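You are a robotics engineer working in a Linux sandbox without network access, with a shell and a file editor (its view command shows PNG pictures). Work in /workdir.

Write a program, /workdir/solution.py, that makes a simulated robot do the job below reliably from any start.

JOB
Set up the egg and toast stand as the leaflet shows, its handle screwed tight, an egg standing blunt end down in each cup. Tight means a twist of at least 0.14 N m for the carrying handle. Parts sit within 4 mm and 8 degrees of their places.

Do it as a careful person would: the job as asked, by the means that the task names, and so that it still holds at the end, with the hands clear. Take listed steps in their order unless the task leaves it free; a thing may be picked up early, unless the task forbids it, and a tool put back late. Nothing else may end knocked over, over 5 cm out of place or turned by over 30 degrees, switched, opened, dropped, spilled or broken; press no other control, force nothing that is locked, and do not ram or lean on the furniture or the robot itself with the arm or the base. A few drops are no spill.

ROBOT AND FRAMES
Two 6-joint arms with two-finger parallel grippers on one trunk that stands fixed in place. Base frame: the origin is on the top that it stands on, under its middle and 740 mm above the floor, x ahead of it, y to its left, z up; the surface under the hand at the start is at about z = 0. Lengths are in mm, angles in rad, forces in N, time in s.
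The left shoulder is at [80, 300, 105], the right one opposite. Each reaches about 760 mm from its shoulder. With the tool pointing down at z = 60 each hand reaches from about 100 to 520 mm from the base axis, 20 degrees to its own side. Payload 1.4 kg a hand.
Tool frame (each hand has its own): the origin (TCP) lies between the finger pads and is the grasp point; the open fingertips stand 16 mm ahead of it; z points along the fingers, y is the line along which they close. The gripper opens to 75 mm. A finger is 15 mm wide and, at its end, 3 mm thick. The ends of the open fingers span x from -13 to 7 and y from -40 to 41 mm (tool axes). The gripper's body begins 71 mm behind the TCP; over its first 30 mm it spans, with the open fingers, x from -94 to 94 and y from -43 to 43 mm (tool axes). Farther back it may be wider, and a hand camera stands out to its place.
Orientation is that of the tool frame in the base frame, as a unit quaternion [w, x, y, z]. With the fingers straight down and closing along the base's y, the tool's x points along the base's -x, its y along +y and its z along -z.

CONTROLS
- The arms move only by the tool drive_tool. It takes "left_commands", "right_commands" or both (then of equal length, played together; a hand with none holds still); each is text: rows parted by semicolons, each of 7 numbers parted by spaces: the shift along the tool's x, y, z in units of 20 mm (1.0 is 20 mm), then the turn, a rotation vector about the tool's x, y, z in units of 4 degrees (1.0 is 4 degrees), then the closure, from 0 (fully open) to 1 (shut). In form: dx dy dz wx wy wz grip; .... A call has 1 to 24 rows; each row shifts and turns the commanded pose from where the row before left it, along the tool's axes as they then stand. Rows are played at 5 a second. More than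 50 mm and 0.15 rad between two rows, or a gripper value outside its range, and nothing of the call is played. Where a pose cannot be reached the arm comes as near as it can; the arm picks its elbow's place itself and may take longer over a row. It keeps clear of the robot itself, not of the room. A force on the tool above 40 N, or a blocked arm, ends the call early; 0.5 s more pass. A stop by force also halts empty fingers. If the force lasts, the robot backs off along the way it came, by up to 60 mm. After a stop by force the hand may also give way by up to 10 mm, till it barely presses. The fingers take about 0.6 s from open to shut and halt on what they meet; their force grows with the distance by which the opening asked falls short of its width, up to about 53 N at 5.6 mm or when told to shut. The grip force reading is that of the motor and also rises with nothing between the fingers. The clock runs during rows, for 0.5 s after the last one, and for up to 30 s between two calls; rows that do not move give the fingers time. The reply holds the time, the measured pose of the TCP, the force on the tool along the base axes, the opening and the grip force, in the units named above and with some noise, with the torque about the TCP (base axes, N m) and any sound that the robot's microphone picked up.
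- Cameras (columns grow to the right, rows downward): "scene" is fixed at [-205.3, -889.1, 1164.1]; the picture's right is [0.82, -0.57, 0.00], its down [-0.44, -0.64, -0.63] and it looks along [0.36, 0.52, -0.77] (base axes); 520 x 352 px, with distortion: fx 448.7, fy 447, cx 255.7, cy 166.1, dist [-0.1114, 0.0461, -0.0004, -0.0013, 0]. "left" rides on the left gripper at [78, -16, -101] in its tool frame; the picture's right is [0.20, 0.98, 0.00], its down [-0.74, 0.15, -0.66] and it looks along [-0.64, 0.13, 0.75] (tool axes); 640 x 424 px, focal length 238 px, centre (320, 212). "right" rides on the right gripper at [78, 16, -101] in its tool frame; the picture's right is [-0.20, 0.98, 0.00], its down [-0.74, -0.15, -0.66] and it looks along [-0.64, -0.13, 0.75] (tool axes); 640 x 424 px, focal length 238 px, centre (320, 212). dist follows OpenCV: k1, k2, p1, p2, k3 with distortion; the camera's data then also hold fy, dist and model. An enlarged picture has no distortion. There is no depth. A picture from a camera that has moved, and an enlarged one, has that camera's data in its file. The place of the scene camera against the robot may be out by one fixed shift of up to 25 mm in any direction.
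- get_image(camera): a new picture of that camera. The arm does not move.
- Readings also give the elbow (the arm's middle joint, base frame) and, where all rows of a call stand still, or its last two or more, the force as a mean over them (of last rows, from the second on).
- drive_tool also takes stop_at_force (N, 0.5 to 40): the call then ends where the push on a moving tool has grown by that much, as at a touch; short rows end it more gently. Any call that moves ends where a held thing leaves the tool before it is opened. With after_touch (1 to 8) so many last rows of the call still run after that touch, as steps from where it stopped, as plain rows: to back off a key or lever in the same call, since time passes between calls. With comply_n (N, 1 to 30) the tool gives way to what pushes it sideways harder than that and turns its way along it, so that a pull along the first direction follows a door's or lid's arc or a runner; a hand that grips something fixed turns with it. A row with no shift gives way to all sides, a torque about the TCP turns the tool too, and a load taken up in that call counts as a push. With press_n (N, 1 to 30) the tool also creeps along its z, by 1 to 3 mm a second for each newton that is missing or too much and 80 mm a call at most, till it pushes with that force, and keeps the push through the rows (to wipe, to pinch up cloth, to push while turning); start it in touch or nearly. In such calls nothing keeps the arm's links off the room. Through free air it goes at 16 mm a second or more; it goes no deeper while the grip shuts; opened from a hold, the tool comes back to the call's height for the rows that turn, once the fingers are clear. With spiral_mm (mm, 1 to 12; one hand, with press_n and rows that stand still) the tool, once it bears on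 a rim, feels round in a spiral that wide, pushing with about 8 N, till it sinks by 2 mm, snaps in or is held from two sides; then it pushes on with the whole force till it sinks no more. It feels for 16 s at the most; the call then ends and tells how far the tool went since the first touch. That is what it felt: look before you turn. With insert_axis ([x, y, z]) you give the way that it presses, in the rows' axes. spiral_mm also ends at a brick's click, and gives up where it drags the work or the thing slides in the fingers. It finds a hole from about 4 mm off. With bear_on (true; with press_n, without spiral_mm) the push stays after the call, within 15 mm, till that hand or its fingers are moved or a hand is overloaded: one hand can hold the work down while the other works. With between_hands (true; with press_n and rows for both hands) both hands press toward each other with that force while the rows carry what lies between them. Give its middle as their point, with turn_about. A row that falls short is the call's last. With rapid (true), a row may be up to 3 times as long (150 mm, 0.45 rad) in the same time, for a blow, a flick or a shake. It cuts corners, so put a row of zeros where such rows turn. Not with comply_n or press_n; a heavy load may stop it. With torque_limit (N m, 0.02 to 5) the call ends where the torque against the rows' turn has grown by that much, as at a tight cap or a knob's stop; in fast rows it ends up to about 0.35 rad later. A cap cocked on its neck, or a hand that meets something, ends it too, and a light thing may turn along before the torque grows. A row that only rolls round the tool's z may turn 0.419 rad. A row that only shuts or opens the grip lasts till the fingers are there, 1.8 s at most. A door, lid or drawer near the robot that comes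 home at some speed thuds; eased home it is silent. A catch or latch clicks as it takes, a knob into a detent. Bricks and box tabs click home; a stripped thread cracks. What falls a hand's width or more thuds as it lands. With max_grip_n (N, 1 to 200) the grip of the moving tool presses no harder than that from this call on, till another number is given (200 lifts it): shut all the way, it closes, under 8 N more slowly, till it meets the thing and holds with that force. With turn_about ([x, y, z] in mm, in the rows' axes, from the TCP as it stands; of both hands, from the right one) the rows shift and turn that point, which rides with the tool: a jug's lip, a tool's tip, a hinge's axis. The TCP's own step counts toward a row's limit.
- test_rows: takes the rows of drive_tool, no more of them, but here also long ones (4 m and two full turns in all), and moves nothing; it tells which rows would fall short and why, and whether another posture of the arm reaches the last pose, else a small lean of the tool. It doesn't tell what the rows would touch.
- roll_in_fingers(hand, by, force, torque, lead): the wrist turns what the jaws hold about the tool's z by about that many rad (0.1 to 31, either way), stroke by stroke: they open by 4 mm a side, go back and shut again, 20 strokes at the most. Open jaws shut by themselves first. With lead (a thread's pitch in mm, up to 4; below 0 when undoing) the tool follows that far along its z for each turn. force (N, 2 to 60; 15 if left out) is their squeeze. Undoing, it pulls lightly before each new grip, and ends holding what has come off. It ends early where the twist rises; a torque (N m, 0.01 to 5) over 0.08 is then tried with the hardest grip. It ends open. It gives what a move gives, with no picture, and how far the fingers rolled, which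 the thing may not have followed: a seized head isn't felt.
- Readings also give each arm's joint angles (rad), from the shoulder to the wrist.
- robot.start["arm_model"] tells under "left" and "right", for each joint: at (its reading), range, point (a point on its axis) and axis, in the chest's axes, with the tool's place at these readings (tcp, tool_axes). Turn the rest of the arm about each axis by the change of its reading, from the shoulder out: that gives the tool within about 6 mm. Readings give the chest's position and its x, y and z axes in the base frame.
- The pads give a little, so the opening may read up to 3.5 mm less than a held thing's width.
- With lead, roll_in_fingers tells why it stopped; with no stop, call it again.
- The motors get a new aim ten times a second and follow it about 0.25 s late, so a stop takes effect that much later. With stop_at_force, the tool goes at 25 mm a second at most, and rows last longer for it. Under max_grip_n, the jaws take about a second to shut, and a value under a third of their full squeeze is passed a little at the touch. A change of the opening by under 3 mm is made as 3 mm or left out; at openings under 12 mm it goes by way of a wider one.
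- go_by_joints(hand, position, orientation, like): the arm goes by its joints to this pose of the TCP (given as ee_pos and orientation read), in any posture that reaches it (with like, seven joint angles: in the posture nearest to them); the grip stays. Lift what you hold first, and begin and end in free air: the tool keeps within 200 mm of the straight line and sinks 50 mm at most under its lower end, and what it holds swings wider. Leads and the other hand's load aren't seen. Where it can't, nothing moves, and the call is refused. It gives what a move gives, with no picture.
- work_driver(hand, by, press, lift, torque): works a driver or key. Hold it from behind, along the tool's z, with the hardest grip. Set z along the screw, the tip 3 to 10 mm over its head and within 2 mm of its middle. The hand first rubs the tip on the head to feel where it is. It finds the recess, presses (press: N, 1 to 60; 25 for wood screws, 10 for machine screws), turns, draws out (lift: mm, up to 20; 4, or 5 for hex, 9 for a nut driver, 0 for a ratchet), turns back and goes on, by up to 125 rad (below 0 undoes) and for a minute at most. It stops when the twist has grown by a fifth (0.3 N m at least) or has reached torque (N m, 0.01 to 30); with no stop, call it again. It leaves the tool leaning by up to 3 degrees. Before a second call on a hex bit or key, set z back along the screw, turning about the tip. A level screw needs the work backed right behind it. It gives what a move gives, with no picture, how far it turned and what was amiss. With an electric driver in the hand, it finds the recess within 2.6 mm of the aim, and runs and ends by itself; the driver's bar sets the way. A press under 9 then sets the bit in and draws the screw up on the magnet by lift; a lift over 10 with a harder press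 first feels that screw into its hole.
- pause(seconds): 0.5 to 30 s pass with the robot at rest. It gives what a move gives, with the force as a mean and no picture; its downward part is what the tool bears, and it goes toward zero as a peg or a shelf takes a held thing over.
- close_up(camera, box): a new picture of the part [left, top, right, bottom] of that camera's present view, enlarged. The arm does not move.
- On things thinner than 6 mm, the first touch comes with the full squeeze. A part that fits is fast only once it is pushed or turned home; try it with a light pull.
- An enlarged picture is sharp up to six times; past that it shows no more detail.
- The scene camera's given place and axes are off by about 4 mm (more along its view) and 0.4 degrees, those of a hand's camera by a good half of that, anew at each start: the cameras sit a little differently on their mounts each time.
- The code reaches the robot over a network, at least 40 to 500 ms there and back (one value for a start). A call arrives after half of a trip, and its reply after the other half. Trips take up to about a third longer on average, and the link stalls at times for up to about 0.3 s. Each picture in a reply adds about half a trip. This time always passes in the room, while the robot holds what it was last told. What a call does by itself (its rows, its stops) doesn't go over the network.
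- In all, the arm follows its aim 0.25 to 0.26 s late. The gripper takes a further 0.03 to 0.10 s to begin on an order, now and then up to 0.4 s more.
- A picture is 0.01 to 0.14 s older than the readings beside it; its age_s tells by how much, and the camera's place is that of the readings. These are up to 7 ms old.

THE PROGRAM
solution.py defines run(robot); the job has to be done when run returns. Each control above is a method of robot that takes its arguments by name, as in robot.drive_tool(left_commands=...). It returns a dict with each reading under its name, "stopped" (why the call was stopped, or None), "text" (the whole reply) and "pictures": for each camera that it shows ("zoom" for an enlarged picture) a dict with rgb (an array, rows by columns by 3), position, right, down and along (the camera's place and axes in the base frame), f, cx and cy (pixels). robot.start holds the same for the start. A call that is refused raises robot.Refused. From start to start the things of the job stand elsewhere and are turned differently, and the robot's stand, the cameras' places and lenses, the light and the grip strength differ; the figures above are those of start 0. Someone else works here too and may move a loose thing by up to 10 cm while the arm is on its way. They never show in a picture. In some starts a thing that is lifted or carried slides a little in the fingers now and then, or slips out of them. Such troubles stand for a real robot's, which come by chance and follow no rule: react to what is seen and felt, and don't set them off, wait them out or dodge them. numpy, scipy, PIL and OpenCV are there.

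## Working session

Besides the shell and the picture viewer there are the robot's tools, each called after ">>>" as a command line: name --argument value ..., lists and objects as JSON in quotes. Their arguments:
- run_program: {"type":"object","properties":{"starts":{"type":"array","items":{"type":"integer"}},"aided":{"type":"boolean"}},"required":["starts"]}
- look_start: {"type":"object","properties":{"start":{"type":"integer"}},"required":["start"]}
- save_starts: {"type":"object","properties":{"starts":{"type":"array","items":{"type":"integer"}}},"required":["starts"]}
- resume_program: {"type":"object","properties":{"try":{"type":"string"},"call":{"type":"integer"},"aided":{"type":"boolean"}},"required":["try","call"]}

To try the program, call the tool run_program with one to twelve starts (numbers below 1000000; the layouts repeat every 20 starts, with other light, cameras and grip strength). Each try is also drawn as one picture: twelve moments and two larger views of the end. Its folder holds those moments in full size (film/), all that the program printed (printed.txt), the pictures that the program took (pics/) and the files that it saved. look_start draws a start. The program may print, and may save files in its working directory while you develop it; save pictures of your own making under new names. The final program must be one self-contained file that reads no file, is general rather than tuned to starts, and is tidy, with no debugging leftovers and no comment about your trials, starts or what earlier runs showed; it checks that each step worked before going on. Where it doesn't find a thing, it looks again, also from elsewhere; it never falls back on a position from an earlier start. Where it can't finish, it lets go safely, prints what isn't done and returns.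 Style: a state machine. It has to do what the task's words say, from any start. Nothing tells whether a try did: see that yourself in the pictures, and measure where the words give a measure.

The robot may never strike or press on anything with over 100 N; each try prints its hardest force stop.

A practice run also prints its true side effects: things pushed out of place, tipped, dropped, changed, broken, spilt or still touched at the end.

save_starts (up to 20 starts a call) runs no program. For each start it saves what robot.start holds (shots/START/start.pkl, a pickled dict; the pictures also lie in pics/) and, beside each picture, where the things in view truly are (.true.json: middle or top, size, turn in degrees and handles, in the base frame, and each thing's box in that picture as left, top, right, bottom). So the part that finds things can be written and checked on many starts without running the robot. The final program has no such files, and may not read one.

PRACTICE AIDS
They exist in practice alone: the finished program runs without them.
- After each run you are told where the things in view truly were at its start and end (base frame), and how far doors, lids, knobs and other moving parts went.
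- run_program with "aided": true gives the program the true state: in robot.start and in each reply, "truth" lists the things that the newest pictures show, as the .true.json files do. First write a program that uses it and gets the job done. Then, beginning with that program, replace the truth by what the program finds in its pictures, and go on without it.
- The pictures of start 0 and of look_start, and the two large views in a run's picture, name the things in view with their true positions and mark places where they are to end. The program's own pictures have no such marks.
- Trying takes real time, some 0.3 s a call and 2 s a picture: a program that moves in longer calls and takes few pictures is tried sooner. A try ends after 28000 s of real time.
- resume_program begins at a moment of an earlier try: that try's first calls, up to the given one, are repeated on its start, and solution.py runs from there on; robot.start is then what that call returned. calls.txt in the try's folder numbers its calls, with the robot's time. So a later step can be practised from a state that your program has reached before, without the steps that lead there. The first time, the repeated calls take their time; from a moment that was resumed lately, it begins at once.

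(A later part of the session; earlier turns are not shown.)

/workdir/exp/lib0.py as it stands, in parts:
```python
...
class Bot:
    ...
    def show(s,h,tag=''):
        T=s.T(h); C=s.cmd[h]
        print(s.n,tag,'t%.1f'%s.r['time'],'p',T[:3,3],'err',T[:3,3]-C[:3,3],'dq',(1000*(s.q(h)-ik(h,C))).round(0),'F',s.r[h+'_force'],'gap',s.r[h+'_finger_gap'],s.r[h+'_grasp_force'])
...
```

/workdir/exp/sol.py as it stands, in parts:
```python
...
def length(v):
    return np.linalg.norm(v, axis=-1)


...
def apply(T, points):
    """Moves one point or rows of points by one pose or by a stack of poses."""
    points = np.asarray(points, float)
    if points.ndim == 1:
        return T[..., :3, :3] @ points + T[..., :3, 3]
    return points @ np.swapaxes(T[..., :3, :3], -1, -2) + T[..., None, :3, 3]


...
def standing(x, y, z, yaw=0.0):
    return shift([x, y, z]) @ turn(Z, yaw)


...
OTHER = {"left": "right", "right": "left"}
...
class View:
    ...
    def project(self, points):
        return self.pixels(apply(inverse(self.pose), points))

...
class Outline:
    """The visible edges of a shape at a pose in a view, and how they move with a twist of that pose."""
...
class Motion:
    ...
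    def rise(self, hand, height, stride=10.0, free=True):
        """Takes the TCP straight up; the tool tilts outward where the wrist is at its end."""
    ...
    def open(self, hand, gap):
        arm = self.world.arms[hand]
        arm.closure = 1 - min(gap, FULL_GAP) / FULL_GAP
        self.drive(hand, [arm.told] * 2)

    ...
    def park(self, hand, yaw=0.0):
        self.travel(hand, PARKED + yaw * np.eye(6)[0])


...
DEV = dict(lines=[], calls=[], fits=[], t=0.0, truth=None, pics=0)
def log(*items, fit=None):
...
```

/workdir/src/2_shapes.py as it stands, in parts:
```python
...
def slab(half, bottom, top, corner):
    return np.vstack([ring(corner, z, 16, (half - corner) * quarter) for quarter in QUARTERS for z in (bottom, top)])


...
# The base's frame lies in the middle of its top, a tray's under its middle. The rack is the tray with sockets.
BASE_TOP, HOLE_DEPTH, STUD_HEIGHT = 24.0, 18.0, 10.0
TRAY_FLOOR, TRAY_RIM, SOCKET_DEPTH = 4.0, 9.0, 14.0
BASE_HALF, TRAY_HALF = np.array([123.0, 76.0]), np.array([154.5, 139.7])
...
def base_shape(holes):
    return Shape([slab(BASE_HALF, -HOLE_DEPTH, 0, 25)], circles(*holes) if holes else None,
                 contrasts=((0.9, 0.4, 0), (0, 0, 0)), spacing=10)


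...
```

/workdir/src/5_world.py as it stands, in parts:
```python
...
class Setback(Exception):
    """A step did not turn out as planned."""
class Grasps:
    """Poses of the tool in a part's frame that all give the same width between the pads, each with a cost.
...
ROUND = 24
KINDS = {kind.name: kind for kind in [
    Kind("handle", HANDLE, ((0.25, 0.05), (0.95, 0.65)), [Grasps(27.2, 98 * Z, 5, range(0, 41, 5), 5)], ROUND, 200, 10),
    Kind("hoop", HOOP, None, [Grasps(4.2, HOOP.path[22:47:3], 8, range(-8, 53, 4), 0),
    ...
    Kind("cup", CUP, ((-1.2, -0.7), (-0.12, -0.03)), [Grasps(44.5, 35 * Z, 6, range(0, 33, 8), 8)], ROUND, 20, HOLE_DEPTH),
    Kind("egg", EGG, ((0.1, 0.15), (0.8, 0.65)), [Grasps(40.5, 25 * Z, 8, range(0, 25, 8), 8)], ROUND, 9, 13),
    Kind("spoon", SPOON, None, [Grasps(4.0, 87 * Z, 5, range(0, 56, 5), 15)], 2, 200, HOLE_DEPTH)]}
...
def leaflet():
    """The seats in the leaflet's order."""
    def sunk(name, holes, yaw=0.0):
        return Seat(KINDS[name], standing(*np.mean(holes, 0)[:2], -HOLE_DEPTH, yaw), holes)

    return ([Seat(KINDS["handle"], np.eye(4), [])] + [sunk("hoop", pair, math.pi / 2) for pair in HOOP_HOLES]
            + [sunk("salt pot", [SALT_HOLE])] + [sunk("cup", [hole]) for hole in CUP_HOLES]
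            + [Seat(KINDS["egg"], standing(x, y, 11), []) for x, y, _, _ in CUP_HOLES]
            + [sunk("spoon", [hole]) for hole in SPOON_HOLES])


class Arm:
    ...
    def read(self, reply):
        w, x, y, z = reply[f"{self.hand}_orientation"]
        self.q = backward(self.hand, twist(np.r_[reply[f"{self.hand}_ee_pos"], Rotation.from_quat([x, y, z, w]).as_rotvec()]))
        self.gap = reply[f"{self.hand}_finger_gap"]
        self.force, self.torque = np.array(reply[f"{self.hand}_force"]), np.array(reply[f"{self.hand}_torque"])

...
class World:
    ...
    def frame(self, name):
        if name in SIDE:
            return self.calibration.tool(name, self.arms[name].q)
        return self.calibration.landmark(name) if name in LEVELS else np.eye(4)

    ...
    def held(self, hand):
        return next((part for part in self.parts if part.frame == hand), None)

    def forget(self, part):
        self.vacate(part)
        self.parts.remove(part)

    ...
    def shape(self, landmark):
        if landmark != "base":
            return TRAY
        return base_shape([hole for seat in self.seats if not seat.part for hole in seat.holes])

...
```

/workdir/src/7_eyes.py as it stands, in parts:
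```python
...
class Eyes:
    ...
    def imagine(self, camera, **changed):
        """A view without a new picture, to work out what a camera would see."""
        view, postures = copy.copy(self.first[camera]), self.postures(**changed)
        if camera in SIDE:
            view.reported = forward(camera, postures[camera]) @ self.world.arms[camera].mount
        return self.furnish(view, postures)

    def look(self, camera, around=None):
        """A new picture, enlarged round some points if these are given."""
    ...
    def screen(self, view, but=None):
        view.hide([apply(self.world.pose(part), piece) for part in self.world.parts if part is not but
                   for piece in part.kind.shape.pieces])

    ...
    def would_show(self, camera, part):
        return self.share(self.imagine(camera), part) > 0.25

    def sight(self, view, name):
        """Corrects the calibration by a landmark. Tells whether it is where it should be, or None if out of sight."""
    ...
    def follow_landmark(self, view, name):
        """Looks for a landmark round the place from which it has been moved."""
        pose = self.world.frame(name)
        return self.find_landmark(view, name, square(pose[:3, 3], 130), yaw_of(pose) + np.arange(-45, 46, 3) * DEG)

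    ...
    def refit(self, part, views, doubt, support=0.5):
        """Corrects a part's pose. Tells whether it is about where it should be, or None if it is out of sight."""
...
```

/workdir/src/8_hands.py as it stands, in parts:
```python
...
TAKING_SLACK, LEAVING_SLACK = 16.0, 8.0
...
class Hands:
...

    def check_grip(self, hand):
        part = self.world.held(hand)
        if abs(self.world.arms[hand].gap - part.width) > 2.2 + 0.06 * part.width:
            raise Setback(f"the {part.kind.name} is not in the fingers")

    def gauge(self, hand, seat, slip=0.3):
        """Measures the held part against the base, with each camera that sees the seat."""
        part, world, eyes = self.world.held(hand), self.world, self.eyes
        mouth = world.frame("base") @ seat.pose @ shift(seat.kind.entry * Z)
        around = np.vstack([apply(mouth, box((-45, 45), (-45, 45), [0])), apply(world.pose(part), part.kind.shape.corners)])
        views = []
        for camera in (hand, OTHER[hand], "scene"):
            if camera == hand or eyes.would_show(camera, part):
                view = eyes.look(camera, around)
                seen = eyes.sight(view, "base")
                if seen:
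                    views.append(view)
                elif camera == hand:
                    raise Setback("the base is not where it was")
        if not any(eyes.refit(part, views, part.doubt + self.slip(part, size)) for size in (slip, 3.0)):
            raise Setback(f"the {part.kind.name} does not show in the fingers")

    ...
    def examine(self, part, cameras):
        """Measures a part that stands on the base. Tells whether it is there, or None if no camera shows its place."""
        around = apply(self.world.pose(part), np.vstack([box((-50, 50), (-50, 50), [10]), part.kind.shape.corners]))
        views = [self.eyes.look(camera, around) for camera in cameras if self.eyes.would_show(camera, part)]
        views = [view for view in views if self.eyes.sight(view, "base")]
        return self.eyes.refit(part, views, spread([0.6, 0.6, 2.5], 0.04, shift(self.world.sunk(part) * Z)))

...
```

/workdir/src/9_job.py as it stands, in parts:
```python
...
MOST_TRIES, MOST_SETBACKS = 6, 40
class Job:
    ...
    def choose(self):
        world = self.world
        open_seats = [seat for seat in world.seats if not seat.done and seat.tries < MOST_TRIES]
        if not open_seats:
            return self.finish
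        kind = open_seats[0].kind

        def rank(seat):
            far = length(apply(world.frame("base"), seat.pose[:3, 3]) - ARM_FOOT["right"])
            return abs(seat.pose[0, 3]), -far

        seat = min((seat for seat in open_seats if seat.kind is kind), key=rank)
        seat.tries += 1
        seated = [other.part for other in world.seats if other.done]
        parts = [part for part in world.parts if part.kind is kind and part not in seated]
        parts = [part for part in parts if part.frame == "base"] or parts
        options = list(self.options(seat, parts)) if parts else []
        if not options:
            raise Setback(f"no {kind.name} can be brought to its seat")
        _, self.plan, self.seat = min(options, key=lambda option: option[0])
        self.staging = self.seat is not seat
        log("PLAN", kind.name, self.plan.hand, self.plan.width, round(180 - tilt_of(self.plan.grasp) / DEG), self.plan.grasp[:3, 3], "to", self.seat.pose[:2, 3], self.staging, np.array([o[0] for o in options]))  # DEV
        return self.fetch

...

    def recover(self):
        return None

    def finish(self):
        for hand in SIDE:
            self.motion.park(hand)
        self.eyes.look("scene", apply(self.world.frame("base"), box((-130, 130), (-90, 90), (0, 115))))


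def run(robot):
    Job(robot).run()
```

```bash
cd /workdir && cat src/7_eyes.py exp/devhead.py exp/devtail.py tools/build.sh tools/fits.py tools/rp.py tools/tw.py
```

```text
# ---------------------------------------------------------------- looking

CLEAR_RAY = unit(np.array([0, -0.42, 1]))   # through the middle of what the fingers leave free of a hand's picture
BALL = lathe((-1, 0), (-0.5, 0.87), (0, 1), (0.5, 0.87), (1, 0), count=8)


def square(point, half):
    return point[0] - half, point[0] + half, point[1] - half, point[1] + half


class Eyes:
    """Takes pictures and brings what they show into the world."""

    def __init__(self, robot, world):
        self.robot, self.world, self.calibration = robot, world, world.calibration
        self.first = {camera: self.develop(camera, picture) for camera, picture in robot.start["pictures"].items()}

    def furnish(self, view, postures):
        """Gives a view its true pose and the robot's outline, for the arms' joint angles."""
        view.q, view.arms = postures.get(view.camera), []
        view.pose = self.calibration.camera(view)
        for hand, q in postures.items():
            tool, fingers = self.calibration.tool(hand, q), finger_pieces(self.world.arms[hand].gap)
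            links = [ball[:3] + ball[3] * BALL for ball in np.vstack(arm_bulk(hand, q)[:2])]
            view.arms += [np.vstack(pair) for pair in zip(links, links[1:])]
            if hand == view.camera:
                view.gripper = [apply(inverse(view.pose) @ tool, piece) for piece in fingers + [PALM]]
            else:
                view.arms += [apply(tool, piece) for piece in fingers + GRIPPER_BODY[hand]]
        return view

    def postures(self, **changed):
        return {hand: changed.get(hand, arm.q) for hand, arm in self.world.arms.items()}

    def develop(self, camera, picture):
        view = View(camera, picture)
        if camera in SIDE:
            arm = self.world.arms[camera]
            arm.q = backward(camera, view.reported @ inverse(arm.mount))
        return self.furnish(view, self.postures())

    def imagine(self, camera, **changed):
        """A view without a new picture, to work out what a camera would see."""
        view, postures = copy.copy(self.first[camera]), self.postures(**changed)
        if camera in SIDE:
            view.reported = forward(camera, postures[camera]) @ self.world.arms[camera].mount
        return self.furnish(view, postures)

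    def look(self, camera, around=None):
        """A new picture, enlarged round some points if these are given."""
        if around is not None:
            view = self.imagine(camera)
            uv = np.clip(view.project(around), 0, view.size)
            share = max((np.ptp(uv, axis=0) / view.size).max(), 1 / 6)
            if share < 0.9:
                half = share * view.size / 2
                middle = np.clip((uv.min(0) + uv.max(0)) / 2, half, view.size - half)
                frame = [int(round(value)) for value in (*(middle - half), *(middle + half))]
                return self.develop(camera, self.robot.close_up(camera=camera, box=frame)["pictures"]["zoom"])
        return self.develop(camera, self.robot.get_image(camera=camera)["pictures"][camera])

    def screen(self, view, but=None):
        view.hide([apply(self.world.pose(part), piece) for part in self.world.parts if part is not but
                   for piece in part.kind.shape.pieces])

    def share(self, view, part):
        """How much of a part's outline a view shows."""
        self.screen(view, but=part)
        return Outline(part.kind.shape.above(self.world.sunk(part)), self.world.pose(part), view).share

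    def would_show(self, camera, part):
        return self.share(self.imagine(camera), part) > 0.25

    def sight(self, view, name):
        """Corrects the calibration by a landmark. Tells whether it is where it should be, or None if out of sight."""
        self.screen(view)
        shape, pose = self.world.shape(name), self.world.frame(name)
        outline = Outline(shape, pose, view)
        if len(outline.uv) < 20 or name != "base" and outline.share < 0.3:
            return None
        fit = refine(shape, [view], pose, self.calibration.doubt(view, name))
        log("sight", name, view.camera, fit.x[:3], 1000 * fit.x[3:], fit.support, fit.count, fit=(fit, [view]))  # DEV
        if fit.support >= 0.6:
            self.calibration.learn(view, name, fit)
        return fit.support >= 0.6

    def orient(self, view):
        return {name: self.sight(view, name) for name in sorted(self.world.landmarks)}

    def find_landmark(self, view, name, area, yaws):
        """Looks for a landmark all over an area."""
        self.screen(view)
        shape, best = self.world.shape(name), (0.6, None, None)
        for _, pose in scan(shape, view, [standing(0, 0, LEVELS[name], yaw) for yaw in yaws], area, 2.5, 700):
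            trial = copy.deepcopy(self.calibration)
            trial.put(name, pose)
            doubt = inverse(inverse(trial.doubt(view, name)) + inverse(spread([5, 5, 30], [0.2, 0.2, 0.04])))
            fit = refine(shape, [view], pose, doubt)
            score = fit.support * min(1.0, 2.5 * Outline(shape, fit.pose, view).share)
            log("  candidate", name, pose[:2, 3], yaw_of(pose) / DEG, fit.support, score)  # DEV
            best = max(best, (score, pose, fit), key=lambda item: item[0])
        _, pose, fit = best
        if fit:
            self.calibration.put(name, pose)
            self.calibration.learn(view, name, fit)
            self.world.landmarks.add(name)
            log("found", name, view.camera, self.calibration.values(name), fit.support, fit=(fit, [view]))  # DEV
        return bool(fit)

    def follow_landmark(self, view, name):
        """Looks for a landmark round the place from which it has been moved."""
        pose = self.world.frame(name)
        return self.find_landmark(view, name, square(pose[:3, 3], 130), yaw_of(pose) + np.arange(-45, 46, 3) * DEG)

    def face_base(self, view):
        """Turns the base's frame round if the salt pot's hole shows on its other side. Tells if the view settles that."""
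        hole = base_shape([SALT_HOLE])
        hole.spacing = np.inf
        self.screen(view)
        here, opposite = (refine(hole, [view], self.world.frame("base") @ turn(Z, yaw), spread(0.5, 0.002), np.zeros(6))
                          for yaw in (0, math.pi))
        log("face", here.support, here.count, opposite.support, opposite.count)  # DEV
        if min(here.count, opposite.count) < 24 or abs(here.support - opposite.support) < 0.4:
            return False
        if opposite.support > here.support:
            self.calibration.state[self.calibration.slots["base"][2]] += math.pi
        return True

    def is_like(self, kind, fit, view):
        """Whether a fit has the colour of a kind of part."""
        body = kind.shape.pieces[-1]
        colour = view.colour(apply(fit.pose, (body[::5] + body.mean(0)) / 2))
        return not kind.tones or colour is not None and (np.clip(colour[1:], *kind.tones) == colour[1:]).all()

    def find_standing(self, view, kind, area):
        """Fits of upright parts of a kind in an area, other than those already known, the clearest first."""
        self.screen(view)
        fits = []
        for _, pose in scan(kind.shape, view, [standing(0, 0, TRAY_FLOOR)], area, tile=90, keep=12):
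            pose[2, 3] = self.world.ground(pose[:3, 3])
            fit = refine(kind.shape, [view], pose, spread([3, 3, 0.7], 0.01), np.zeros(6))
            taken = [self.world.pose(part) for part in self.world.parts] + [other.pose for other in fits]
            if (fit.support >= 0.76 and self.is_like(kind, fit, view) and Outline(kind.shape, fit.pose, view).share > 0.55
                    and all(length((T - fit.pose)[:2, 3]) > 24 for T in taken)):
                log("found", kind.name, view.camera, fit.pose[:3, 3], fit.support, fit=(fit, [view]))  # DEV
                fits.append(fit)
        return sorted(fits, key=lambda fit: -fit.support)

    def refit(self, part, views, doubt, support=0.5):
        """Corrects a part's pose. Tells whether it is about where it should be, or None if it is out of sight."""
        pose = self.world.pose(part)
        shape = part.kind.shape.above(self.world.sunk(part))
        for view in views:
            view.pose = self.calibration.camera(view)
            self.screen(view, but=part)
        fit = refine(shape, views, pose, doubt)
        log("refit", part.kind.name, part.frame, fit.x[:3], 1000 * fit.x[3:], fit.supports, fit.counts.tolist(), "sd", np.sqrt(np.diag(fit.cov))[:3], fit=(fit, views))  # DEV
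        if fit.count < 15:
            return None
        if fit.support >= support:
            part.pose, part.doubt = part.pose @ twist(fit.x), fit.cov
        return fit.support >= support

    def viewpoints(self, hand, target, distance, side, roll=None, count=1):
        """Joint angles at which a hand's camera sees a target from about this distance and from about this side."""
        ahead = bearing(target - ARM_FOOT[hand])
        azimuths, tilts, rolls, ranges = grid(ahead + np.arange(-90, 91, 15) * DEG, np.arange(5, 86, 10) * DEG,
                                              np.arange(-180, 180, 15) * DEG, [0.8, 1.0, 1.25, 1.55])
        tools = pointing(azimuths, tilts, rolls)
        cameras = tools @ self.world.arms[hand].mount
        rays = cameras[:, :3, :3] @ CLEAR_RAY
        tools[:, :3, 3] = target - distance * ranges[:, None] * rays - cameras[:, :3, 3]
        q = self.calibration.joints(hand, tools)
        cost = length(rays + unit(side)) + 0.8 * abs(np.log(ranges)) + 0.06 * length(q - self.world.arms[hand].q)
        if roll is not None:
            cost += 0.4 * abs(q[:, 5] - roll)
        order = [i for i in np.argsort(cost) if joint_room(q[i]) > 0.02]
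        obstacles, found = Obstacles(self.world, hand), []
        for start in range(0, min(len(order), 1200), 40):
            some = q[order[start:start + 40]]
            found.extend(some[obstacles.clearance(some, FULL_GAP) > 28])
            if len(found) >= count:
                break
        return found[:count]




# ---- development only
import pickle, time, traceback
np.set_printoptions(precision=1, suppress=True, linewidth=200)
DEV = dict(lines=[], calls=[], fits=[], t=0.0, truth=None, pics=0)
def log(*items, fit=None):
    def f(x):
        if isinstance(x, np.ndarray): return '[' + ' '.join(('%.2f' if abs(x).max(initial=0) < 3 else '%.1f') % v for v in x.ravel()) + ']'
        return '%.2f' % x if isinstance(x, (float, np.floating)) else str(x)
    line = '%d %.0fs ' % (len(DEV['calls']), DEV['t']) + ' '.join(map(f, items))
    if fit:
        line += ' #%d' % len(DEV['fits'])
        DEV['fits'].append((line, [(v.number, Outline(fit[0].shape, fit[0].pose, v).uv.astype(np.float32), Outline(fit[0].shape, fit[0].pose @ inverse(twist(fit[0].x)), v).uv.astype(np.float32)) for v in fit[1]]))
    DEV['lines'].append(line)
_view_init = View.__init__
def _view_new(self, camera, picture):
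    _view_init(self, camera, picture); self.number = picture.get('number', camera)
View.__init__ = _view_new
class Recorder:
    def __init__(self, robot):
        self.robot, self.start, self.Refused = robot, robot.start, robot.Refused
    @staticmethod
    def slim(r):
        return dict(r, pictures={c: {k: v for k, v in p.items() if k != 'rgb'} for c, p in r.get('pictures', {}).items()})
    def __getattr__(self, name):
        if name.startswith('__'): raise AttributeError(name)
        def call(**kw):
            try:
                r = getattr(self.robot, name)(**kw)
            except self.Refused as e:
                DEV['calls'].append((name, kw, str(e))); log('REFUSED', name, e); raise
            for p in r.get('pictures', {}).values():
                p['number'] = DEV['pics']; DEV['pics'] += 1
            DEV['calls'].append((name, kw, self.slim(r))); DEV['t'] = r.get('time', DEV['t'])
            if r.get('pictures') and r.get('truth'): DEV['truth'] = r['truth']
            if not r.get('pictures'):
                ex = [l for l in r['text'].split('\n') if not l.startswith(('left_', 'right_', 'chest', 'time', 'truth')) and 'joints allow' not in l]
                if ex: log('  !', name, ex)
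            return r
        return call
DEV['snaps'] = {}
SKIP = ()
def dev_state(job, state):
    w = job.world
    if state.__name__ == 'choose':
        for s in w.seats:
            if s.kind.name in SKIP and not s.done: s.tries = 99
    ix = lambda p: w.parts.index(p) if p in w.parts else None
    DEV['snaps'].setdefault(len(DEV['calls']), copy.deepcopy(dict(
        state=state.__name__, cal=w.calibration.__dict__, arms={h: a.__dict__ for h, a in w.arms.items()},
        world={k: v for k, v in w.__dict__.items() if k not in ('calibration', 'arms', 'parts', 'seats')},
        parts=[dict(p.__dict__, kind=p.kind.name) for p in w.parts], seats=[(ix(s.part), s.tries % 99, s.done) for s in w.seats],
        plan=job.plan and dict(job.plan.__dict__, part=ix(job.plan.part)), seat=job.seat and w.seats.index(job.seat),
        job={k: v for k, v in job.__dict__.items() if k not in ('robot', 'world', 'motion', 'eyes', 'hands', 'plan', 'seat')})))
def dev_restore(job, s):
    w = job.world; s = copy.deepcopy(s)
    w.calibration.__dict__.update(s['cal']); w.__dict__.update(s['world']); job.__dict__.update(s['job'])
    for h, a in w.arms.items(): a.__dict__.update(s['arms'][h])
    w.parts = [Part(**dict(p, kind=KINDS[p['kind']])) for p in s['parts']]
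    part = lambda i: None if i is None else w.parts[i]
    for seat, (i, seat.tries, seat.done) in zip(w.seats, s['seats']): seat.part = part(i)
    job.plan = s['plan'] and Plan(**dict(s['plan'], part=part(s['plan']['part'])))
    job.seat = None if s['seat'] is None else w.seats[s['seat']]
    return getattr(job, s['state'])
def dev_begin(job):
    DEV['job'] = job
    if 'snap' in DEV: return dev_restore(job, DEV['snap'])


_run = run
def run(robot):
    t = time.time(); c = time.process_time(); rec = Recorder(robot)
    if 'RESUME' in globals():
        import sys; sys.path.insert(0, '/workdir/tools')
        import rp
        old = rp.Replay(RESUME[0]); rec.start = old.start; DEV['calls'] = old.calls[:RESUME[1]]
        DEV['pics'] = sum(len(r['pictures']) for _, _, r in DEV['calls'] if not isinstance(r, str))
        DEV['snaps'] = {k: v for k, v in pickle.load(open(old.d + '/snaps.pkl', 'rb')).items() if k <= RESUME[1]}; DEV['snap'] = DEV['snaps'][RESUME[1]]
        pickle.dump(old.P[:DEV['pics']], open('before.pkl', 'wb'))
    try:
        _run(rec)
    except BaseException:
        log(traceback.format_exc()); print(traceback.format_exc()[-200:])
    finally:
        log('real %.0f s, cpu %.0f s' % (time.time() - t, time.process_time() - c))
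        open('log.txt', 'w').write('\n'.join(DEV['lines']) + '\n')
        pickle.dump((Recorder.slim(rec.start), DEV['calls']), open('calls.pkl', 'wb'))
        pickle.dump(DEV['fits'], open('fits.pkl', 'wb')); pickle.dump(DEV['snaps'], open('snaps.pkl', 'wb'))
#!/bin/bash
# dev build: tools/build.sh [experiment files]; clean build: tools/build.sh final
cd /workdir
if [ "$1" = final ]; then cat src/[0-9]*.py | grep -v '# DEV$' > solution.py
else cat src/[0-9]*.py exp/devhead.py "$@" > exp/sol.py; cat exp/sol.py exp/devtail.py > solution.py; fi
python3 -m py_compile solution.py
# tools/fits.py run[:start] cols width id id ... ; id = fit number, or pN = picture N, or cN = picture of call N
from rp import *
d=rdir(sys.argv[1]); F=pickle.load(open(d+'/fits.pkl','rb')); P=pics(d); ims=[]; L=[]
for a in sys.argv[4:]:
    if a[0]=='c':
        r=pickle.load(open(d+'/calls.pkl','rb'))[1][int(a[1:])-1][2]; ims.append(cv2.imread(P[list(r['pictures'].values())[0]['number']])); L.append(a); continue
    if a[0]=='p': ims.append(cv2.imread(P[int(a[1:])])); L.append(a); continue
    full=a[-1]=='f'; line,views=F[int(a.rstrip('f'))]
    for n,uv,uv0 in views:
        im=cv2.imread(pfile(d,n,P)); lo=np.zeros(2,int)
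        if len(uv) and not full:
            lo=np.maximum(uv.min(0)-40,0).astype(int); hi=(uv.max(0)+40).astype(int); im=im[lo[1]:hi[1],lo[0]:hi[0]]
        w=int(sys.argv[3]); s=min(w/im.shape[1],w*424/640/im.shape[0]); im=cv2.resize(im,None,fx=s,fy=s,interpolation=cv2.INTER_CUBIC)
        for U,col,r in ((uv0[::2],(0,0,255),10),(uv,(0,255,0),16)):
            for u in U: cv2.circle(im,tuple(np.round(((u-lo+0.5)*s-0.5)*16).astype(int)),r,col,-1,cv2.LINE_AA,4)
        ims.append(im); L.append(f'#{a} p{n}')
if os.path.exists('/workdir/v/a.png'): os.remove('/workdir/v/a.png')
mont(ims,'/workdir/v/a.png',int(sys.argv[2]),int(sys.argv[3]),L)
# replay helpers
import sys,glob,json,pickle,time,os,cv2,numpy as np
sys.path[:0]=['/workdir/exp','/workdir/tools']
from mont import mont
def rdir(spec):
    a=str(spec).split(':'); return sorted(glob.glob(f'/workdir/runs/{int(a[0]):03d}_start'+(a[1] if a[1:] else '*')))[0]
def pics(d): return (pickle.load(open(d+'/before.pkl','rb')) if os.path.exists(d+'/before.pkl') else [])+sorted([f for f in glob.glob(d+'/pics/*.png') if '/000_' not in f],key=lambda f:int(f.split('/')[-1].split('_')[0]))
def pfile(d,n,P=None): return os.path.dirname(pics(d)[0])+f'/000_{n}.png' if isinstance(n,str) else (P or pics(d))[n]
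def rgb(f): return cv2.imread(f)[...,::-1].copy()
class End(BaseException): pass
class Replay:
    class Refused(Exception): pass
    def __init__(s,spec,upto=10**9):
        s.d=rdir(spec); s.start,s.calls=pickle.load(open(s.d+'/calls.pkl','rb')); s.P=pics(s.d); s.i=s.k=0; s.upto=min(upto,len(s.calls))
        for c,p in s.start['pictures'].items(): p['rgb']=rgb(pfile(s.d,c))
    def __getattr__(s,name):
        if name.startswith('__'): raise AttributeError(name)
        def call(**kw):
            if s.i>=s.upto: raise End()
            n,k,r=s.calls[s.i]; s.i+=1
            if n!=name: print('diverged at',s.i,n,name); raise End()
            if isinstance(r,str): raise s.Refused(r)
            r=dict(r,pictures={c:dict(p) for c,p in r['pictures'].items()})
            for p in r['pictures'].values(): p['rgb']=rgb(s.P[s.k]); s.k+=1
            return r
        return call
# worlds from the saved truth
import sys; sys.path[:0]=['/workdir/exp','/workdir/tools']
from dv import *
import dry
def truth_job(s):
    st,th=shot(s); job=Job(dry.R(s)); w=job.world; e=job.eyes; sc=e.first['scene']
    try: data=pickle.load(open(f'/workdir/shots/{s}/tw.pkl','rb'))
    except FileNotFoundError:
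        e.find_landmark(sc, "rack", (120, 500, -150, 330), np.arange(-24, 25, 3) * DEG)
        e.find_landmark(sc, "tray", (120, 500, -750, -300), np.arange(-24, 25, 3) * DEG)
        hoops=[t for t in th if 'hoop' in t['name']]; yaw=wrap((hoops[0]['yaw']+90)*DEG,math.pi)
        R=w.frame('rack'); best=None
        for H in RACK_HOOPS:
            T=standing(*hoops[0]['centre'][:2],4,yaw)@inverse(H); d=length((T-R)[:2,3])+sum(min(length((T@K)[:2,3]-t['centre'][:2]) for K in RACK_HOOPS+RACK_SPOONS) for t in th if 'hoop' in t['name'] or 'spoon' in t['name'])
            if best is None or d<best[0]: best=(d,T)
        off=(best[1]-R)[:3,3]
        b=[t for t in th if 'base' in t['name'] or 'stand' in t['name'] and 'leaf' not in t['name']][0]
        data=dict(rack=best[1],tray=shift(off)@w.frame('tray'),base=standing(*b['centre'][:2],24,b['yaw']*DEG),parts=[])
        for t in th:
            for key,k in (('egg cup','cup'),('boiled','egg'),('salt','salt pot'),('handle','handle')):
                if key in t['name']: data['parts'].append((k,t['centre'][:2]))
        for k,lm,p in (('salt pot','tray',[100,-80,0]),('handle','rack',[39,-94,0])):
            if not any(n==k for n,_ in data['parts']):
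                f=[f for v in e.first.values() for f in e.find_standing(v,KINDS[k],square(data[lm][:3,3],200))]
                data['parts'].append((k,f[0].pose[:2,3]+off[:2]*(f[0].count<0) if f else apply(data[lm],p)[:2]))
        pickle.dump(data,open(f'/workdir/shots/{s}/tw.pkl','wb'))
    w.calibration.state[:]=0
    for n in LEVELS: w.calibration.put(n,data[n]); w.landmarks.add(n)
    w.parts=[Part(KINDS["hoop"], "rack", T) for T in RACK_HOOPS] + [Part(KINDS["spoon"], "rack", T) for T in RACK_SPOONS]
    w.parts+=[Part(KINDS[k],'table',standing(*p,4)) for k,p in data['parts']]; w.surveyed=True
    for a in w.arms.values(): a.q=a.told=PARKED
    return job
```

```bash
cd /workdir && tail -22 runs/015_start2/log.txt && echo && tail -14 runs/015_start13/log.txt && python3 tools/fits.py 15:2 2 640 c152 c146 c144 c141 2>&1 | tail -2; grep -n "==" runs/015_start2/log.txt | tail -8; grep -n "==" runs/015_start13/log.txt | tail -4
```

```text
135 188s tap [-0.8 0.6 11.5] [-3.1 1.3 1.1] [0.60 -0.70 0.10]
136 190s home [-0.73 0.49 1.71] [-4.7 0.1 1.1] [-0.7 -1.3 5.4]
137 191s home [-0.92 0.29 1.70] [-4.6 0.1 -0.7] [0.2 0.9 7.1]
138 192s home [-1.06 -0.04 1.29] [-3.0 1.3 -0.4] [-1.8 -0.1 10.1]
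141 195s == check
143 195s sight base right [0.49 0.32 -0.09] [-0.40 -2.89 2.16] 1.00 91 #83
143 195s sight base scene [-0.09 -0.02 -0.08] [-0.11 0.08 0.10] 0.84 80 #84
143 195s refit cup base [1.07 0.50 0.58] [-4.9 -22.3 5.8] [0.81 1.00] [99, 71] sd [0.17 0.22 0.09] #85
143 195s SEATED cup True [0.56 -0.21 2.36] 1.28 0.32
143 195s == choose
143 195s PLAN egg right 40.50 0 [0.0 0.0 33.0] to [-93.0 -40.0] False [7.1]
143 195s == fetch
145 198s sight base right [-0.49 0.42 -2.72] [-0.78 -2.05 -2.71] 1.00 85 #86
145 198s sight tray right [1.32 1.40 0.44] [-3.0 -3.6 0.2] 0.68 80 #87
145 198s refit egg table [-3.1 -2.6 1.4] [19.1 30.4 -3.1] [1.00] [56] sd [0.38 0.42 0.50] #88
147 201s sight base right [0.40 0.11 -0.07] [-0.59 0.18 -0.96] 0.88 48 #89
147 201s refit egg table [-0.22 -0.39 0.16] [-19.2 -6.5 9.0] [1.00] [57] sd [0.32 0.31 0.32] #90
149 203s gripped egg 41.10 [0.08 -0.94 -1.31]
150 205s == place
152 208s SETBACK the base is not where it was
152 208s == recover
152 208s real 359 s, cpu 25 s

157 208s sight base scene [0.03 0.09 -0.14] [-0.47 -0.06 -0.03] 0.96 94 #95
157 208s refit cup base [-0.93 -0.48 0.68] [-19.5 41.0 -1.6] [0.73 0.90] [100, 52] sd [0.23 0.23 0.11] #96
157 208s SEATED cup True [0.8 -0.3 3.0] 2.64 -0.41
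157 208s == choose
157 208s PLAN egg right 40.50 8 [-1.1 0.3 32.9] to [93.0 40.0] False [7.6]
157 208s == fetch
159 212s sight tray right [-1.01 0.17 1.36] [-0.63 1.23 -2.40] 0.99 81 #97
159 212s refit egg table [-4.6 -3.9 1.0] [13.7 15.1 9.3] [1.00] [56] sd [0.35 0.38 0.44] #98
161 214s refit egg table [-0.87 -0.97 -0.43] [-5.7 19.4 1.0] [1.00] [58] sd [0.32 0.29 0.30] #99
162 215s gripped egg 40.20 [1.04 -0.01 1.12]
163 218s   ! drive_tool ['stopped in row 6 (right hand): the held thing left the tool; the commanded pose is now the measured one']
164 218s SETBACK the right arm was stopped: stopped in row 6 (right hand): the held thing left the tool; the commanded pose is now the measured one
164 218s == recover
164 218s real 376 s, cpu 27 s
                                                                                          ~~~~~~~~~~~~~~~~~~~~~~~~~~~~^^^
IndexError: list index out of range
168:117 164s == choose
170:117 164s == fetch
176:125 176s == place
192:141 195s == check
197:143 195s == choose
199:143 195s == fetch
206:150 205s == place
208:152 208s == recover
212:155 208s == check
217:157 208s == choose
219:157 208s == fetch
226:164 218s == recover
```

```bash
cd /workdir && python3 tools/fits.py 15:2 2 640 c152 c147 c145 c142; cp v/a.png v/b.png; ls runs/015_start13 runs/015_start13/film
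```

```text
runs/015_start13:
calls.pkl
calls.txt
film
film.png
fits.pkl
log.txt
pics
printed.txt
snaps.pkl
solution.py

runs/015_start13/film:
00_0s.png
01_18s.png
02_36s.png
03_48s.png
04_66s.png
05_83s.png
06_100s.png
07_121s.png
08_146s.png
09_162s.png
10_194s.png
11_218s.png
```

View /workdir/v/b.png

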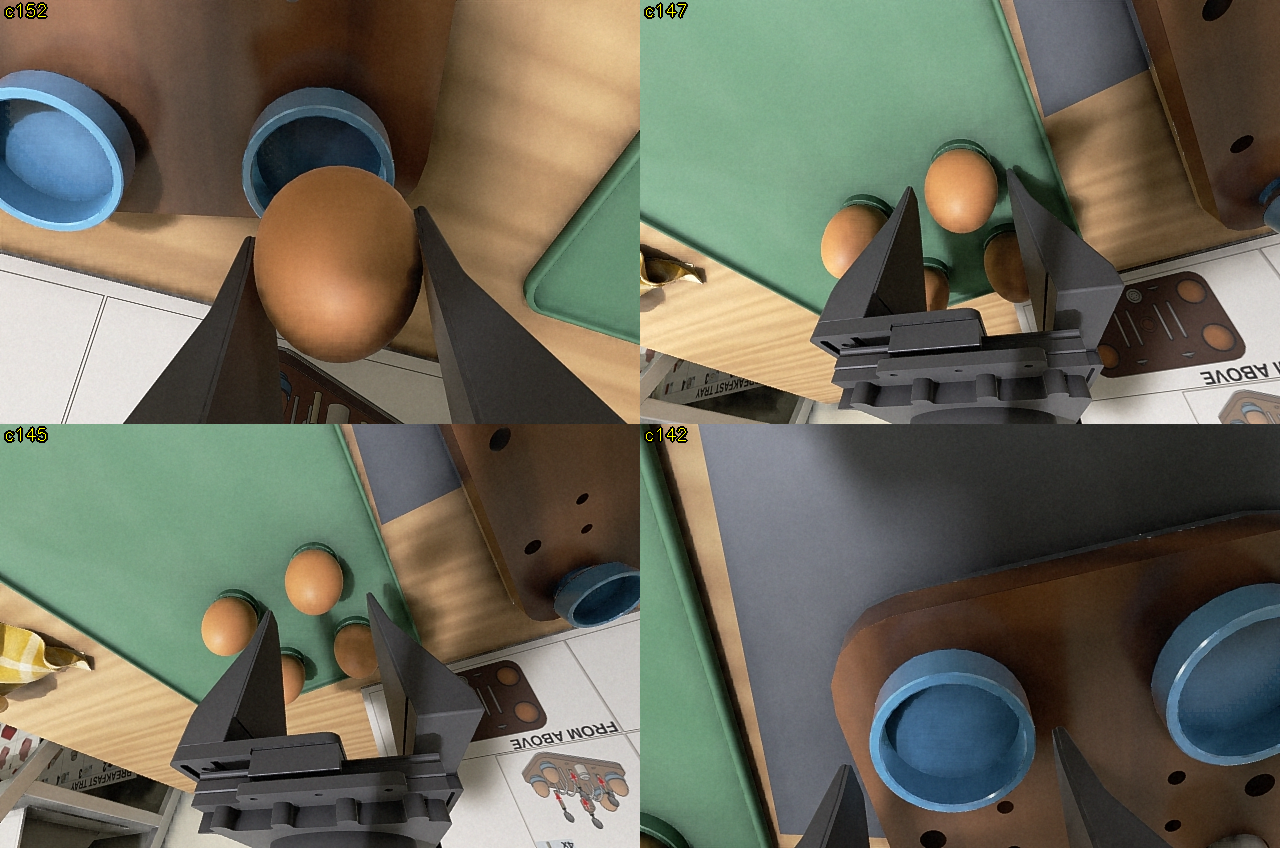

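```bash
cd /workdir && python3 - <<'EOF'
import re
def sub(f, a, b, n=1):
    s=open(f).read(); assert a in s, (f,a); open(f,'w').write(s.replace(a,b) if n==0 else s.replace(a,b,n))
sub('src/2_shapes.py','BASE_TOP, HOLE_DEPTH, STUD_HEIGHT = 24.0, 18.0, 10.0','BASE_TOP, BASE_THICKNESS, HOLE_DEPTH, STUD_HEIGHT = 24.0, 18.0, 16.0, 10.0')
sub('src/2_shapes.py','slab(BASE_HALF, -HOLE_DEPTH, 0, 25)','slab(BASE_HALF, -BASE_THICKNESS, 0, 25)')
sub('src/5_world.py','standing(x, y, 11)','standing(x, y, 13)')
sub('src/5_world.py','ROUND, 200, 10),','ROUND, 200, STUD_HEIGHT),')
sub('src/5_world.py','[Grasps(40.5, 25 * Z, 8, range(0, 25, 8), 8)], ROUND, 9, 13)','[Grasps(40.5, 24 * Z, 8, range(0, 25, 8), 8)], ROUND, 11, 13)')
sub('src/8_hands.py','''        views = []
        for camera in (hand, OTHER[hand], "scene"):
            if camera == hand or eyes.would_show(camera, part):
                view = eyes.look(camera, around)
                seen = eyes.sight(view, "base")
                if seen:
                    views.append(view)
                elif camera == hand:
                    raise Setback("the base is not where it was")
''','''        views = []
        for camera in (hand, OTHER[hand], "scene"):
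            if camera == hand or eyes.would_show(camera, part):
                view = eyes.look_at_base(camera, around)
                if view:
                    views.append(view)
                elif camera == hand:
                    raise Setback("the base is not where it was")
''')
sub('src/8_hands.py','''        views = [self.eyes.look(camera, around) for camera in cameras if self.eyes.would_show(camera, part)]
        views = [view for view in views if self.eyes.sight(view, "base")]
        return self.eyes.refit(part, views,''','''        views = [self.eyes.look_at_base(camera, around) for camera in cameras if self.eyes.would_show(camera, part)]
        return self.eyes.refit(part, [view for view in views if view],''')
sub('src/7_eyes.py','''    def orient(self, view):''','''    def look_at_base(self, camera, around):
        """A view of some points and of enough of the base's edges near them to place it; None if these don't show."""
        view, pose = self.imagine(camera), self.world.frame("base")
        self.screen(view)
        outline = Outline(self.world.shape("base"), pose, view)
        nearest = np.argsort(length((outline.uv - view.project(around).mean(0)) / view.size))[:50]
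        view = self.look(camera, np.vstack([around, apply(pose, outline.points[nearest])]))
        return view if self.sight(view, "base") else None

    def orient(self, view):''')
sub('src/8_hands.py','''    def check_grip(self, hand):
        part = self.world.held(hand)
        if abs(self.world.arms[hand].gap - part.width) > 2.2 + 0.06 * part.width:
            raise Setback(f"the {part.kind.name} is not in the fingers")
''','''    def holds(self, hand, width):
        return abs(self.world.arms[hand].gap - width) < 2.2 + 0.06 * width

    def check_grip(self, hand):
        part = self.world.held(hand)
        if not self.holds(hand, part.width):
            raise Setback(f"the {part.kind.name} is not in the fingers")
''')
sub('src/9_job.py','''    def recover(self):
        return None
''','''    def recover(self):
        world, motion = self.world, self.motion
        if not self.plan:
            return self.find_trays
        hand = self.plan.hand
        part = world.held(hand)
        if part and not self.hands.holds(hand, part.width):
            world.forget(part)
        if not world.held(hand):
            motion.open(hand, world.arms[hand].gap + LEAVING_SLACK)
        motion.rise(hand, 40)
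        if not world.held(hand):
            motion.park(hand)
        for camera in ("scene", hand):
            view = self.eyes.look(camera)
            for name, seen in self.eyes.orient(view).items():
                if seen is False and (camera == "scene" or name == "base"):
                    self.eyes.follow_landmark(view, name)
        if world.held(hand):
            self.seat.tries += 1
            return self.place if self.seat.tries < 4 else None
        return self.find_parts
''')
sub('src/9_job.py','''        if not options:
            raise Setback(f"no {kind.name} can be brought to its seat")
''','''        if not options:
            log("NO OPTIONS", kind.name)  # DEV
            seat.tries = MOST_TRIES
            return self.choose
''')
EOF
cat > tools/ed.py <<'EOF'
def sub(f, a, b, n=1):
    import glob
    f=glob.glob(f'/workdir/src/{f}_*.py')[0] if isinstance(f,int) else f
    s=open(f).read(); assert a in s, (f,a); open(f,'w').write(s.replace(a,b) if n==0 else s.replace(a,b,n))
EOF
tools/build.sh
```

```text
(no output)
```

>>> run_program --starts '[0,1,3,5]'

```text
start 0: the program ran to its end; ended at 326 s after 222 calls; force stops 0; side effects: cr hoop0 is still touched; picture: runs/016_start0/film.png
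truly, at the start (base frame, mm): cruet base middle [367.0, -199.0, 17.0], turned 175.0 degrees; toast hoop middle [436.0, 212.0, 47.0], turned -92.0 degrees; egg cup middle [267.0, -386.0, 25.0], turned -92.0 degrees; boiled egg middle [457.0, -394.0, 31.0], turned -92.0 degrees; egg spoon middle [263.0, 213.0, 57.0], turned -92.0 degrees; toast hoop middle [435.0, 167.0, 47.0], turned -92.0 degrees; egg cup middle [265.0, -468.0, 25.0], turned -92.0 degrees; boiled egg middle [379.0, -392.0, 31.0], turned -92.0 degrees; egg spoon middle [261.0, 153.0, 57.0], turned -92.0 degrees; toast hoop middle [433.0, 122.0, 47.0], turned -92.0 degrees; egg cup middle [228.0, -562.0, 25.0], turned -155.0 degrees; boiled egg middle [455.0, -474.0, 31.0], turned -92.0 degrees; egg spoon middle [259.0, 93.0, 57.0], turned -92.0 degrees; toast hoop middle [432.0, 77.0, 47.0], turned -92.0 degrees; egg cup middle [323.0, -549.0, 25.0], turned -9.0 degrees; boiled egg middle [377.0, -472.0, 31.0], turned -92.0 degrees
truly, at the end (base frame, mm): cruet base middle [367.0, -199.0, 17.0], turned 175.0 degrees; toast hoop middle [437.0, 212.0, 225.0], turned -92.0 degrees; egg cup middle [267.0, -386.0, 25.0], turned -92.0 degrees; boiled egg middle [457.0, -394.0, 31.0], turned -92.0 degrees; egg spoon middle [263.0, 212.0, 57.0], turned -92.0 degrees; toast hoop middle [435.0, 167.0, 47.0], turned -92.0 degrees; egg cup middle [265.0, -468.0, 25.0], turned -92.0 degrees; boiled egg middle [379.0, -392.0, 31.0], turned -92.0 degrees; egg spoon middle [261.0, 152.0, 57.0], turned -92.0 degrees; toast hoop middle [344.0, -197.0, 51.0], turned 175.0 degrees; egg cup middle [228.0, -562.0, 25.0], turned -155.0 degrees; boiled egg middle [455.0, -474.0, 31.0], turned -92.0 degrees; toast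 hoop middle [394.0, -202.0, 51.0], turned 175.0 degrees; egg cup middle [323.0, -549.0, 25.0], turned -9.0 degrees; boiled egg middle [377.0, -472.0, 31.0], turned -92.0 degrees; salt pot middle [488.0, -593.0, 33.0], turned -116.0 degrees
Setback: the right arm was stopped: None
Setback: the hoop cannot be seated as it is held
Setback: the hoop cannot be seated as it is held
Setback: the hoop cannot be seated as it is held
Setback: the hoop cannot be seated as it is held

start 1: the program ran to its end; ended at 333 s after 180 calls; force stops 0; side effects: cr hoop3 is still touched; picture: runs/016_start1/film.png
truly, at the start (base frame, mm): cruet base middle [264.0, -287.0, 17.0], turned 176.0 degrees; toast hoop middle [385.0, 98.0, 47.0], turned -90.0 degrees; egg cup middle [223.0, -497.0, 25.0], turned -90.0 degrees; boiled egg middle [413.0, -500.0, 31.0], turned -90.0 degrees; egg spoon middle [212.0, 93.0, 57.0], turned -90.0 degrees; toast hoop middle [386.0, 53.0, 47.0], turned -90.0 degrees; egg cup middle [223.0, -580.0, 25.0], turned -90.0 degrees; boiled egg middle [335.0, -500.0, 31.0], turned -90.0 degrees; egg spoon middle [213.0, 33.0, 57.0], turned -90.0 degrees; toast hoop middle [386.0, 8.0, 47.0], turned -90.0 degrees; egg cup middle [53.0, -645.0, 21.0], turned 142.0 degrees; boiled egg middle [413.0, -580.0, 31.0], turned -90.0 degrees; egg spoon middle [213.0, -27.0, 57.0], turned -90.0 degrees; toast hoop middle [386.0, -37.0, 47.0], turned -90.0 degrees; egg cup middle [303.0, -649.0, 25.0], turned 14.0 degrees; boiled egg middle [335.0, -580.0, 31.0], turned -90.0 degrees
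truly, at the end (base frame, mm): cruet base middle [264.0, -287.0, 17.0], turned 176.0 degrees; toast hoop middle [385.0, 98.0, 47.0], turned -90.0 degrees; egg cup middle [223.0, -497.0, 25.0], turned -90.0 degrees; boiled egg middle [413.0, -500.0, 31.0], turned -90.0 degrees; egg spoon middle [212.0, 93.0, 57.0], turned -90.0 degrees; toast hoop middle [386.0, 53.0, 47.0], turned -90.0 degrees; egg cup middle [223.0, -580.0, 25.0], turned -90.0 degrees; boiled egg middle [335.0, -500.0, 31.0], turned -90.0 degrees; egg spoon middle [213.0, 33.0, 57.0], turned -90.0 degrees; toast hoop middle [386.0, 8.0, 47.0], turned -90.0 degrees; egg cup middle [53.0, -645.0, 21.0], turned 142.0 degrees; boiled egg middle [413.0, -580.0, 31.0], turned -90.0 degrees; egg spoon middle [213.0, -27.0, 57.0], turned -90.0 degrees; toast hoop middle [203.0, -290.0, 167.0], turned -9.0 degrees; egg cup middle [303.0, -649.0, 25.0], turned 14.0 degrees; boiled egg middle [335.0, -580.0, 31.0], turned -90.0 degrees
Setback: the right arm was stopped: None
Setback: the right arm was stopped: None
Setback: the right arm was stopped: None

start 3: the program ran to its end; ended at 585 s after 372 calls; force stops 0; side effects: cr hoop2 is still touched; picture: runs/016_start3/film.png
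truly, at the start (base frame, mm): cruet base middle [311.0, -292.0, 17.0], turned 16.0 degrees; toast hoop middle [443.0, 110.0, 47.0], turned -90.0 degrees; egg cup middle [293.0, -463.0, 25.0], turned 171.0 degrees; boiled egg middle [463.0, -500.0, 31.0], turned -90.0 degrees; egg spoon middle [270.0, 105.0, 57.0], turned -90.0 degrees; toast hoop middle [443.0, 65.0, 47.0], turned -90.0 degrees; egg cup middle [273.0, -580.0, 25.0], turned -90.0 degrees; boiled egg middle [385.0, -500.0, 31.0], turned -90.0 degrees; egg spoon middle [270.0, 45.0, 57.0], turned -90.0 degrees; toast hoop middle [443.0, 20.0, 47.0], turned -90.0 degrees; boiled egg middle [463.0, -580.0, 31.0], turned -90.0 degrees; egg spoon middle [270.0, -15.0, 57.0], turned -90.0 degrees; toast hoop middle [443.0, -25.0, 47.0], turned -90.0 degrees; egg cup middle [357.0, -667.0, 25.0], turned -90.0 degrees; boiled egg middle [385.0, -580.0, 31.0], turned -90.0 degrees; egg spoon middle [270.0, -75.0, 57.0], turned -90.0 degrees
truly, at the end (base frame, mm): cruet base middle [311.0, -292.0, 17.0], turned 16.0 degrees; toast hoop middle [443.0, 110.0, 47.0], turned -90.0 degrees; egg cup middle [293.0, -463.0, 25.0], turned 171.0 degrees; boiled egg middle [463.0, -500.0, 31.0], turned -90.0 degrees; egg spoon middle [270.0, 105.0, 57.0], turned -90.0 degrees; toast hoop middle [443.0, 65.0, 47.0], turned -90.0 degrees; egg cup middle [273.0, -580.0, 25.0], turned -90.0 degrees; boiled egg middle [385.0, -500.0, 31.0], turned -90.0 degrees; egg spoon middle [270.0, 45.0, 57.0], turned -90.0 degrees; toast hoop middle [264.0, -303.0, 118.0], turned -164.0 degrees; egg cup middle [77.0, -516.0, 21.0], turned 138.0 degrees; boiled egg middle [463.0, -580.0, 31.0], turned -90.0 degrees; egg spoon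 middle [270.0, -15.0, 57.0], turned -90.0 degrees; toast hoop middle [285.0, -300.0, 57.0], turned -164.0 degrees; egg cup middle [357.0, -667.0, 25.0], turned -90.0 degrees; boiled egg middle [385.0, -580.0, 31.0], turned -90.0 degrees
Setback: the base is not where it was
Setback: the hoop does not go in
Setback: the hoop does not go in
Setback: the hoop does not go in

start 5: the program ran to its end; ended at 829 s after 592 calls; force stops 0; side effects: none; picture: runs/016_start5/film.png
truly, at the start (base frame, mm): cruet base middle [389.0, -189.0, 17.0], turned -66.0 degrees; toast hoop middle [443.0, 210.0, 47.0], turned -90.0 degrees; egg cup middle [273.0, -397.0, 25.0], turned -90.0 degrees; boiled egg middle [463.0, -400.0, 31.0], turned -90.0 degrees; egg spoon middle [270.0, 205.0, 57.0], turned -90.0 degrees; toast hoop middle [443.0, 165.0, 47.0], turned -90.0 degrees; egg cup middle [273.0, -480.0, 25.0], turned -90.0 degrees; boiled egg middle [385.0, -400.0, 31.0], turned -90.0 degrees; egg spoon middle [270.0, 145.0, 57.0], turned -90.0 degrees; toast hoop middle [443.0, 120.0, 47.0], turned -90.0 degrees; egg cup middle [162.0, -481.0, 21.0], turned -33.0 degrees; boiled egg middle [463.0, -480.0, 31.0], turned -90.0 degrees; egg spoon middle [270.0, 85.0, 57.0], turned -90.0 degrees; toast hoop middle [443.0, 75.0, 47.0], turned -90.0 degrees; egg cup middle [357.0, -567.0, 25.0], turned -90.0 degrees; boiled egg middle [385.0, -480.0, 31.0], turned -90.0 degrees
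truly, at the end (base frame, mm): cruet base middle [389.0, -189.0, 17.0], turned -66.0 degrees; toast hoop middle [377.0, -164.0, 51.0], turned -66.0 degrees; egg cup middle [387.0, -88.0, 29.0], turned -52.0 degrees; boiled egg middle [390.0, -290.0, 63.0], turned -20.0 degrees; egg spoon middle [320.0, -178.0, 61.0], turned -66.0 degrees; toast hoop middle [369.0, -145.0, 51.0], turned -65.0 degrees; egg cup middle [390.0, -290.0, 29.0], turned -52.0 degrees; boiled egg middle [463.0, -258.0, 63.0], turned -113.0 degrees; egg spoon middle [351.0, -247.0, 61.0], turned -65.0 degrees; toast hoop middle [409.0, -232.0, 51.0], turned -66.0 degrees; egg cup middle [463.0, -258.0, 29.0], turned 21.0 degrees; boiled egg middle [316.0, -121.0, 63.0], turned 24.0 degrees; egg spoon middle [427.0, -131.0, 61.0], turned -65.0 degrees; toast hoop middle [401.0, -214.0, 51.0], turned -66.0 degrees; egg cup middle [315.0, -120.0, 29.0], turned -6.0 degrees; boiled egg middle [387.0, -89.0, 63.0], turned -81.0 degrees
```

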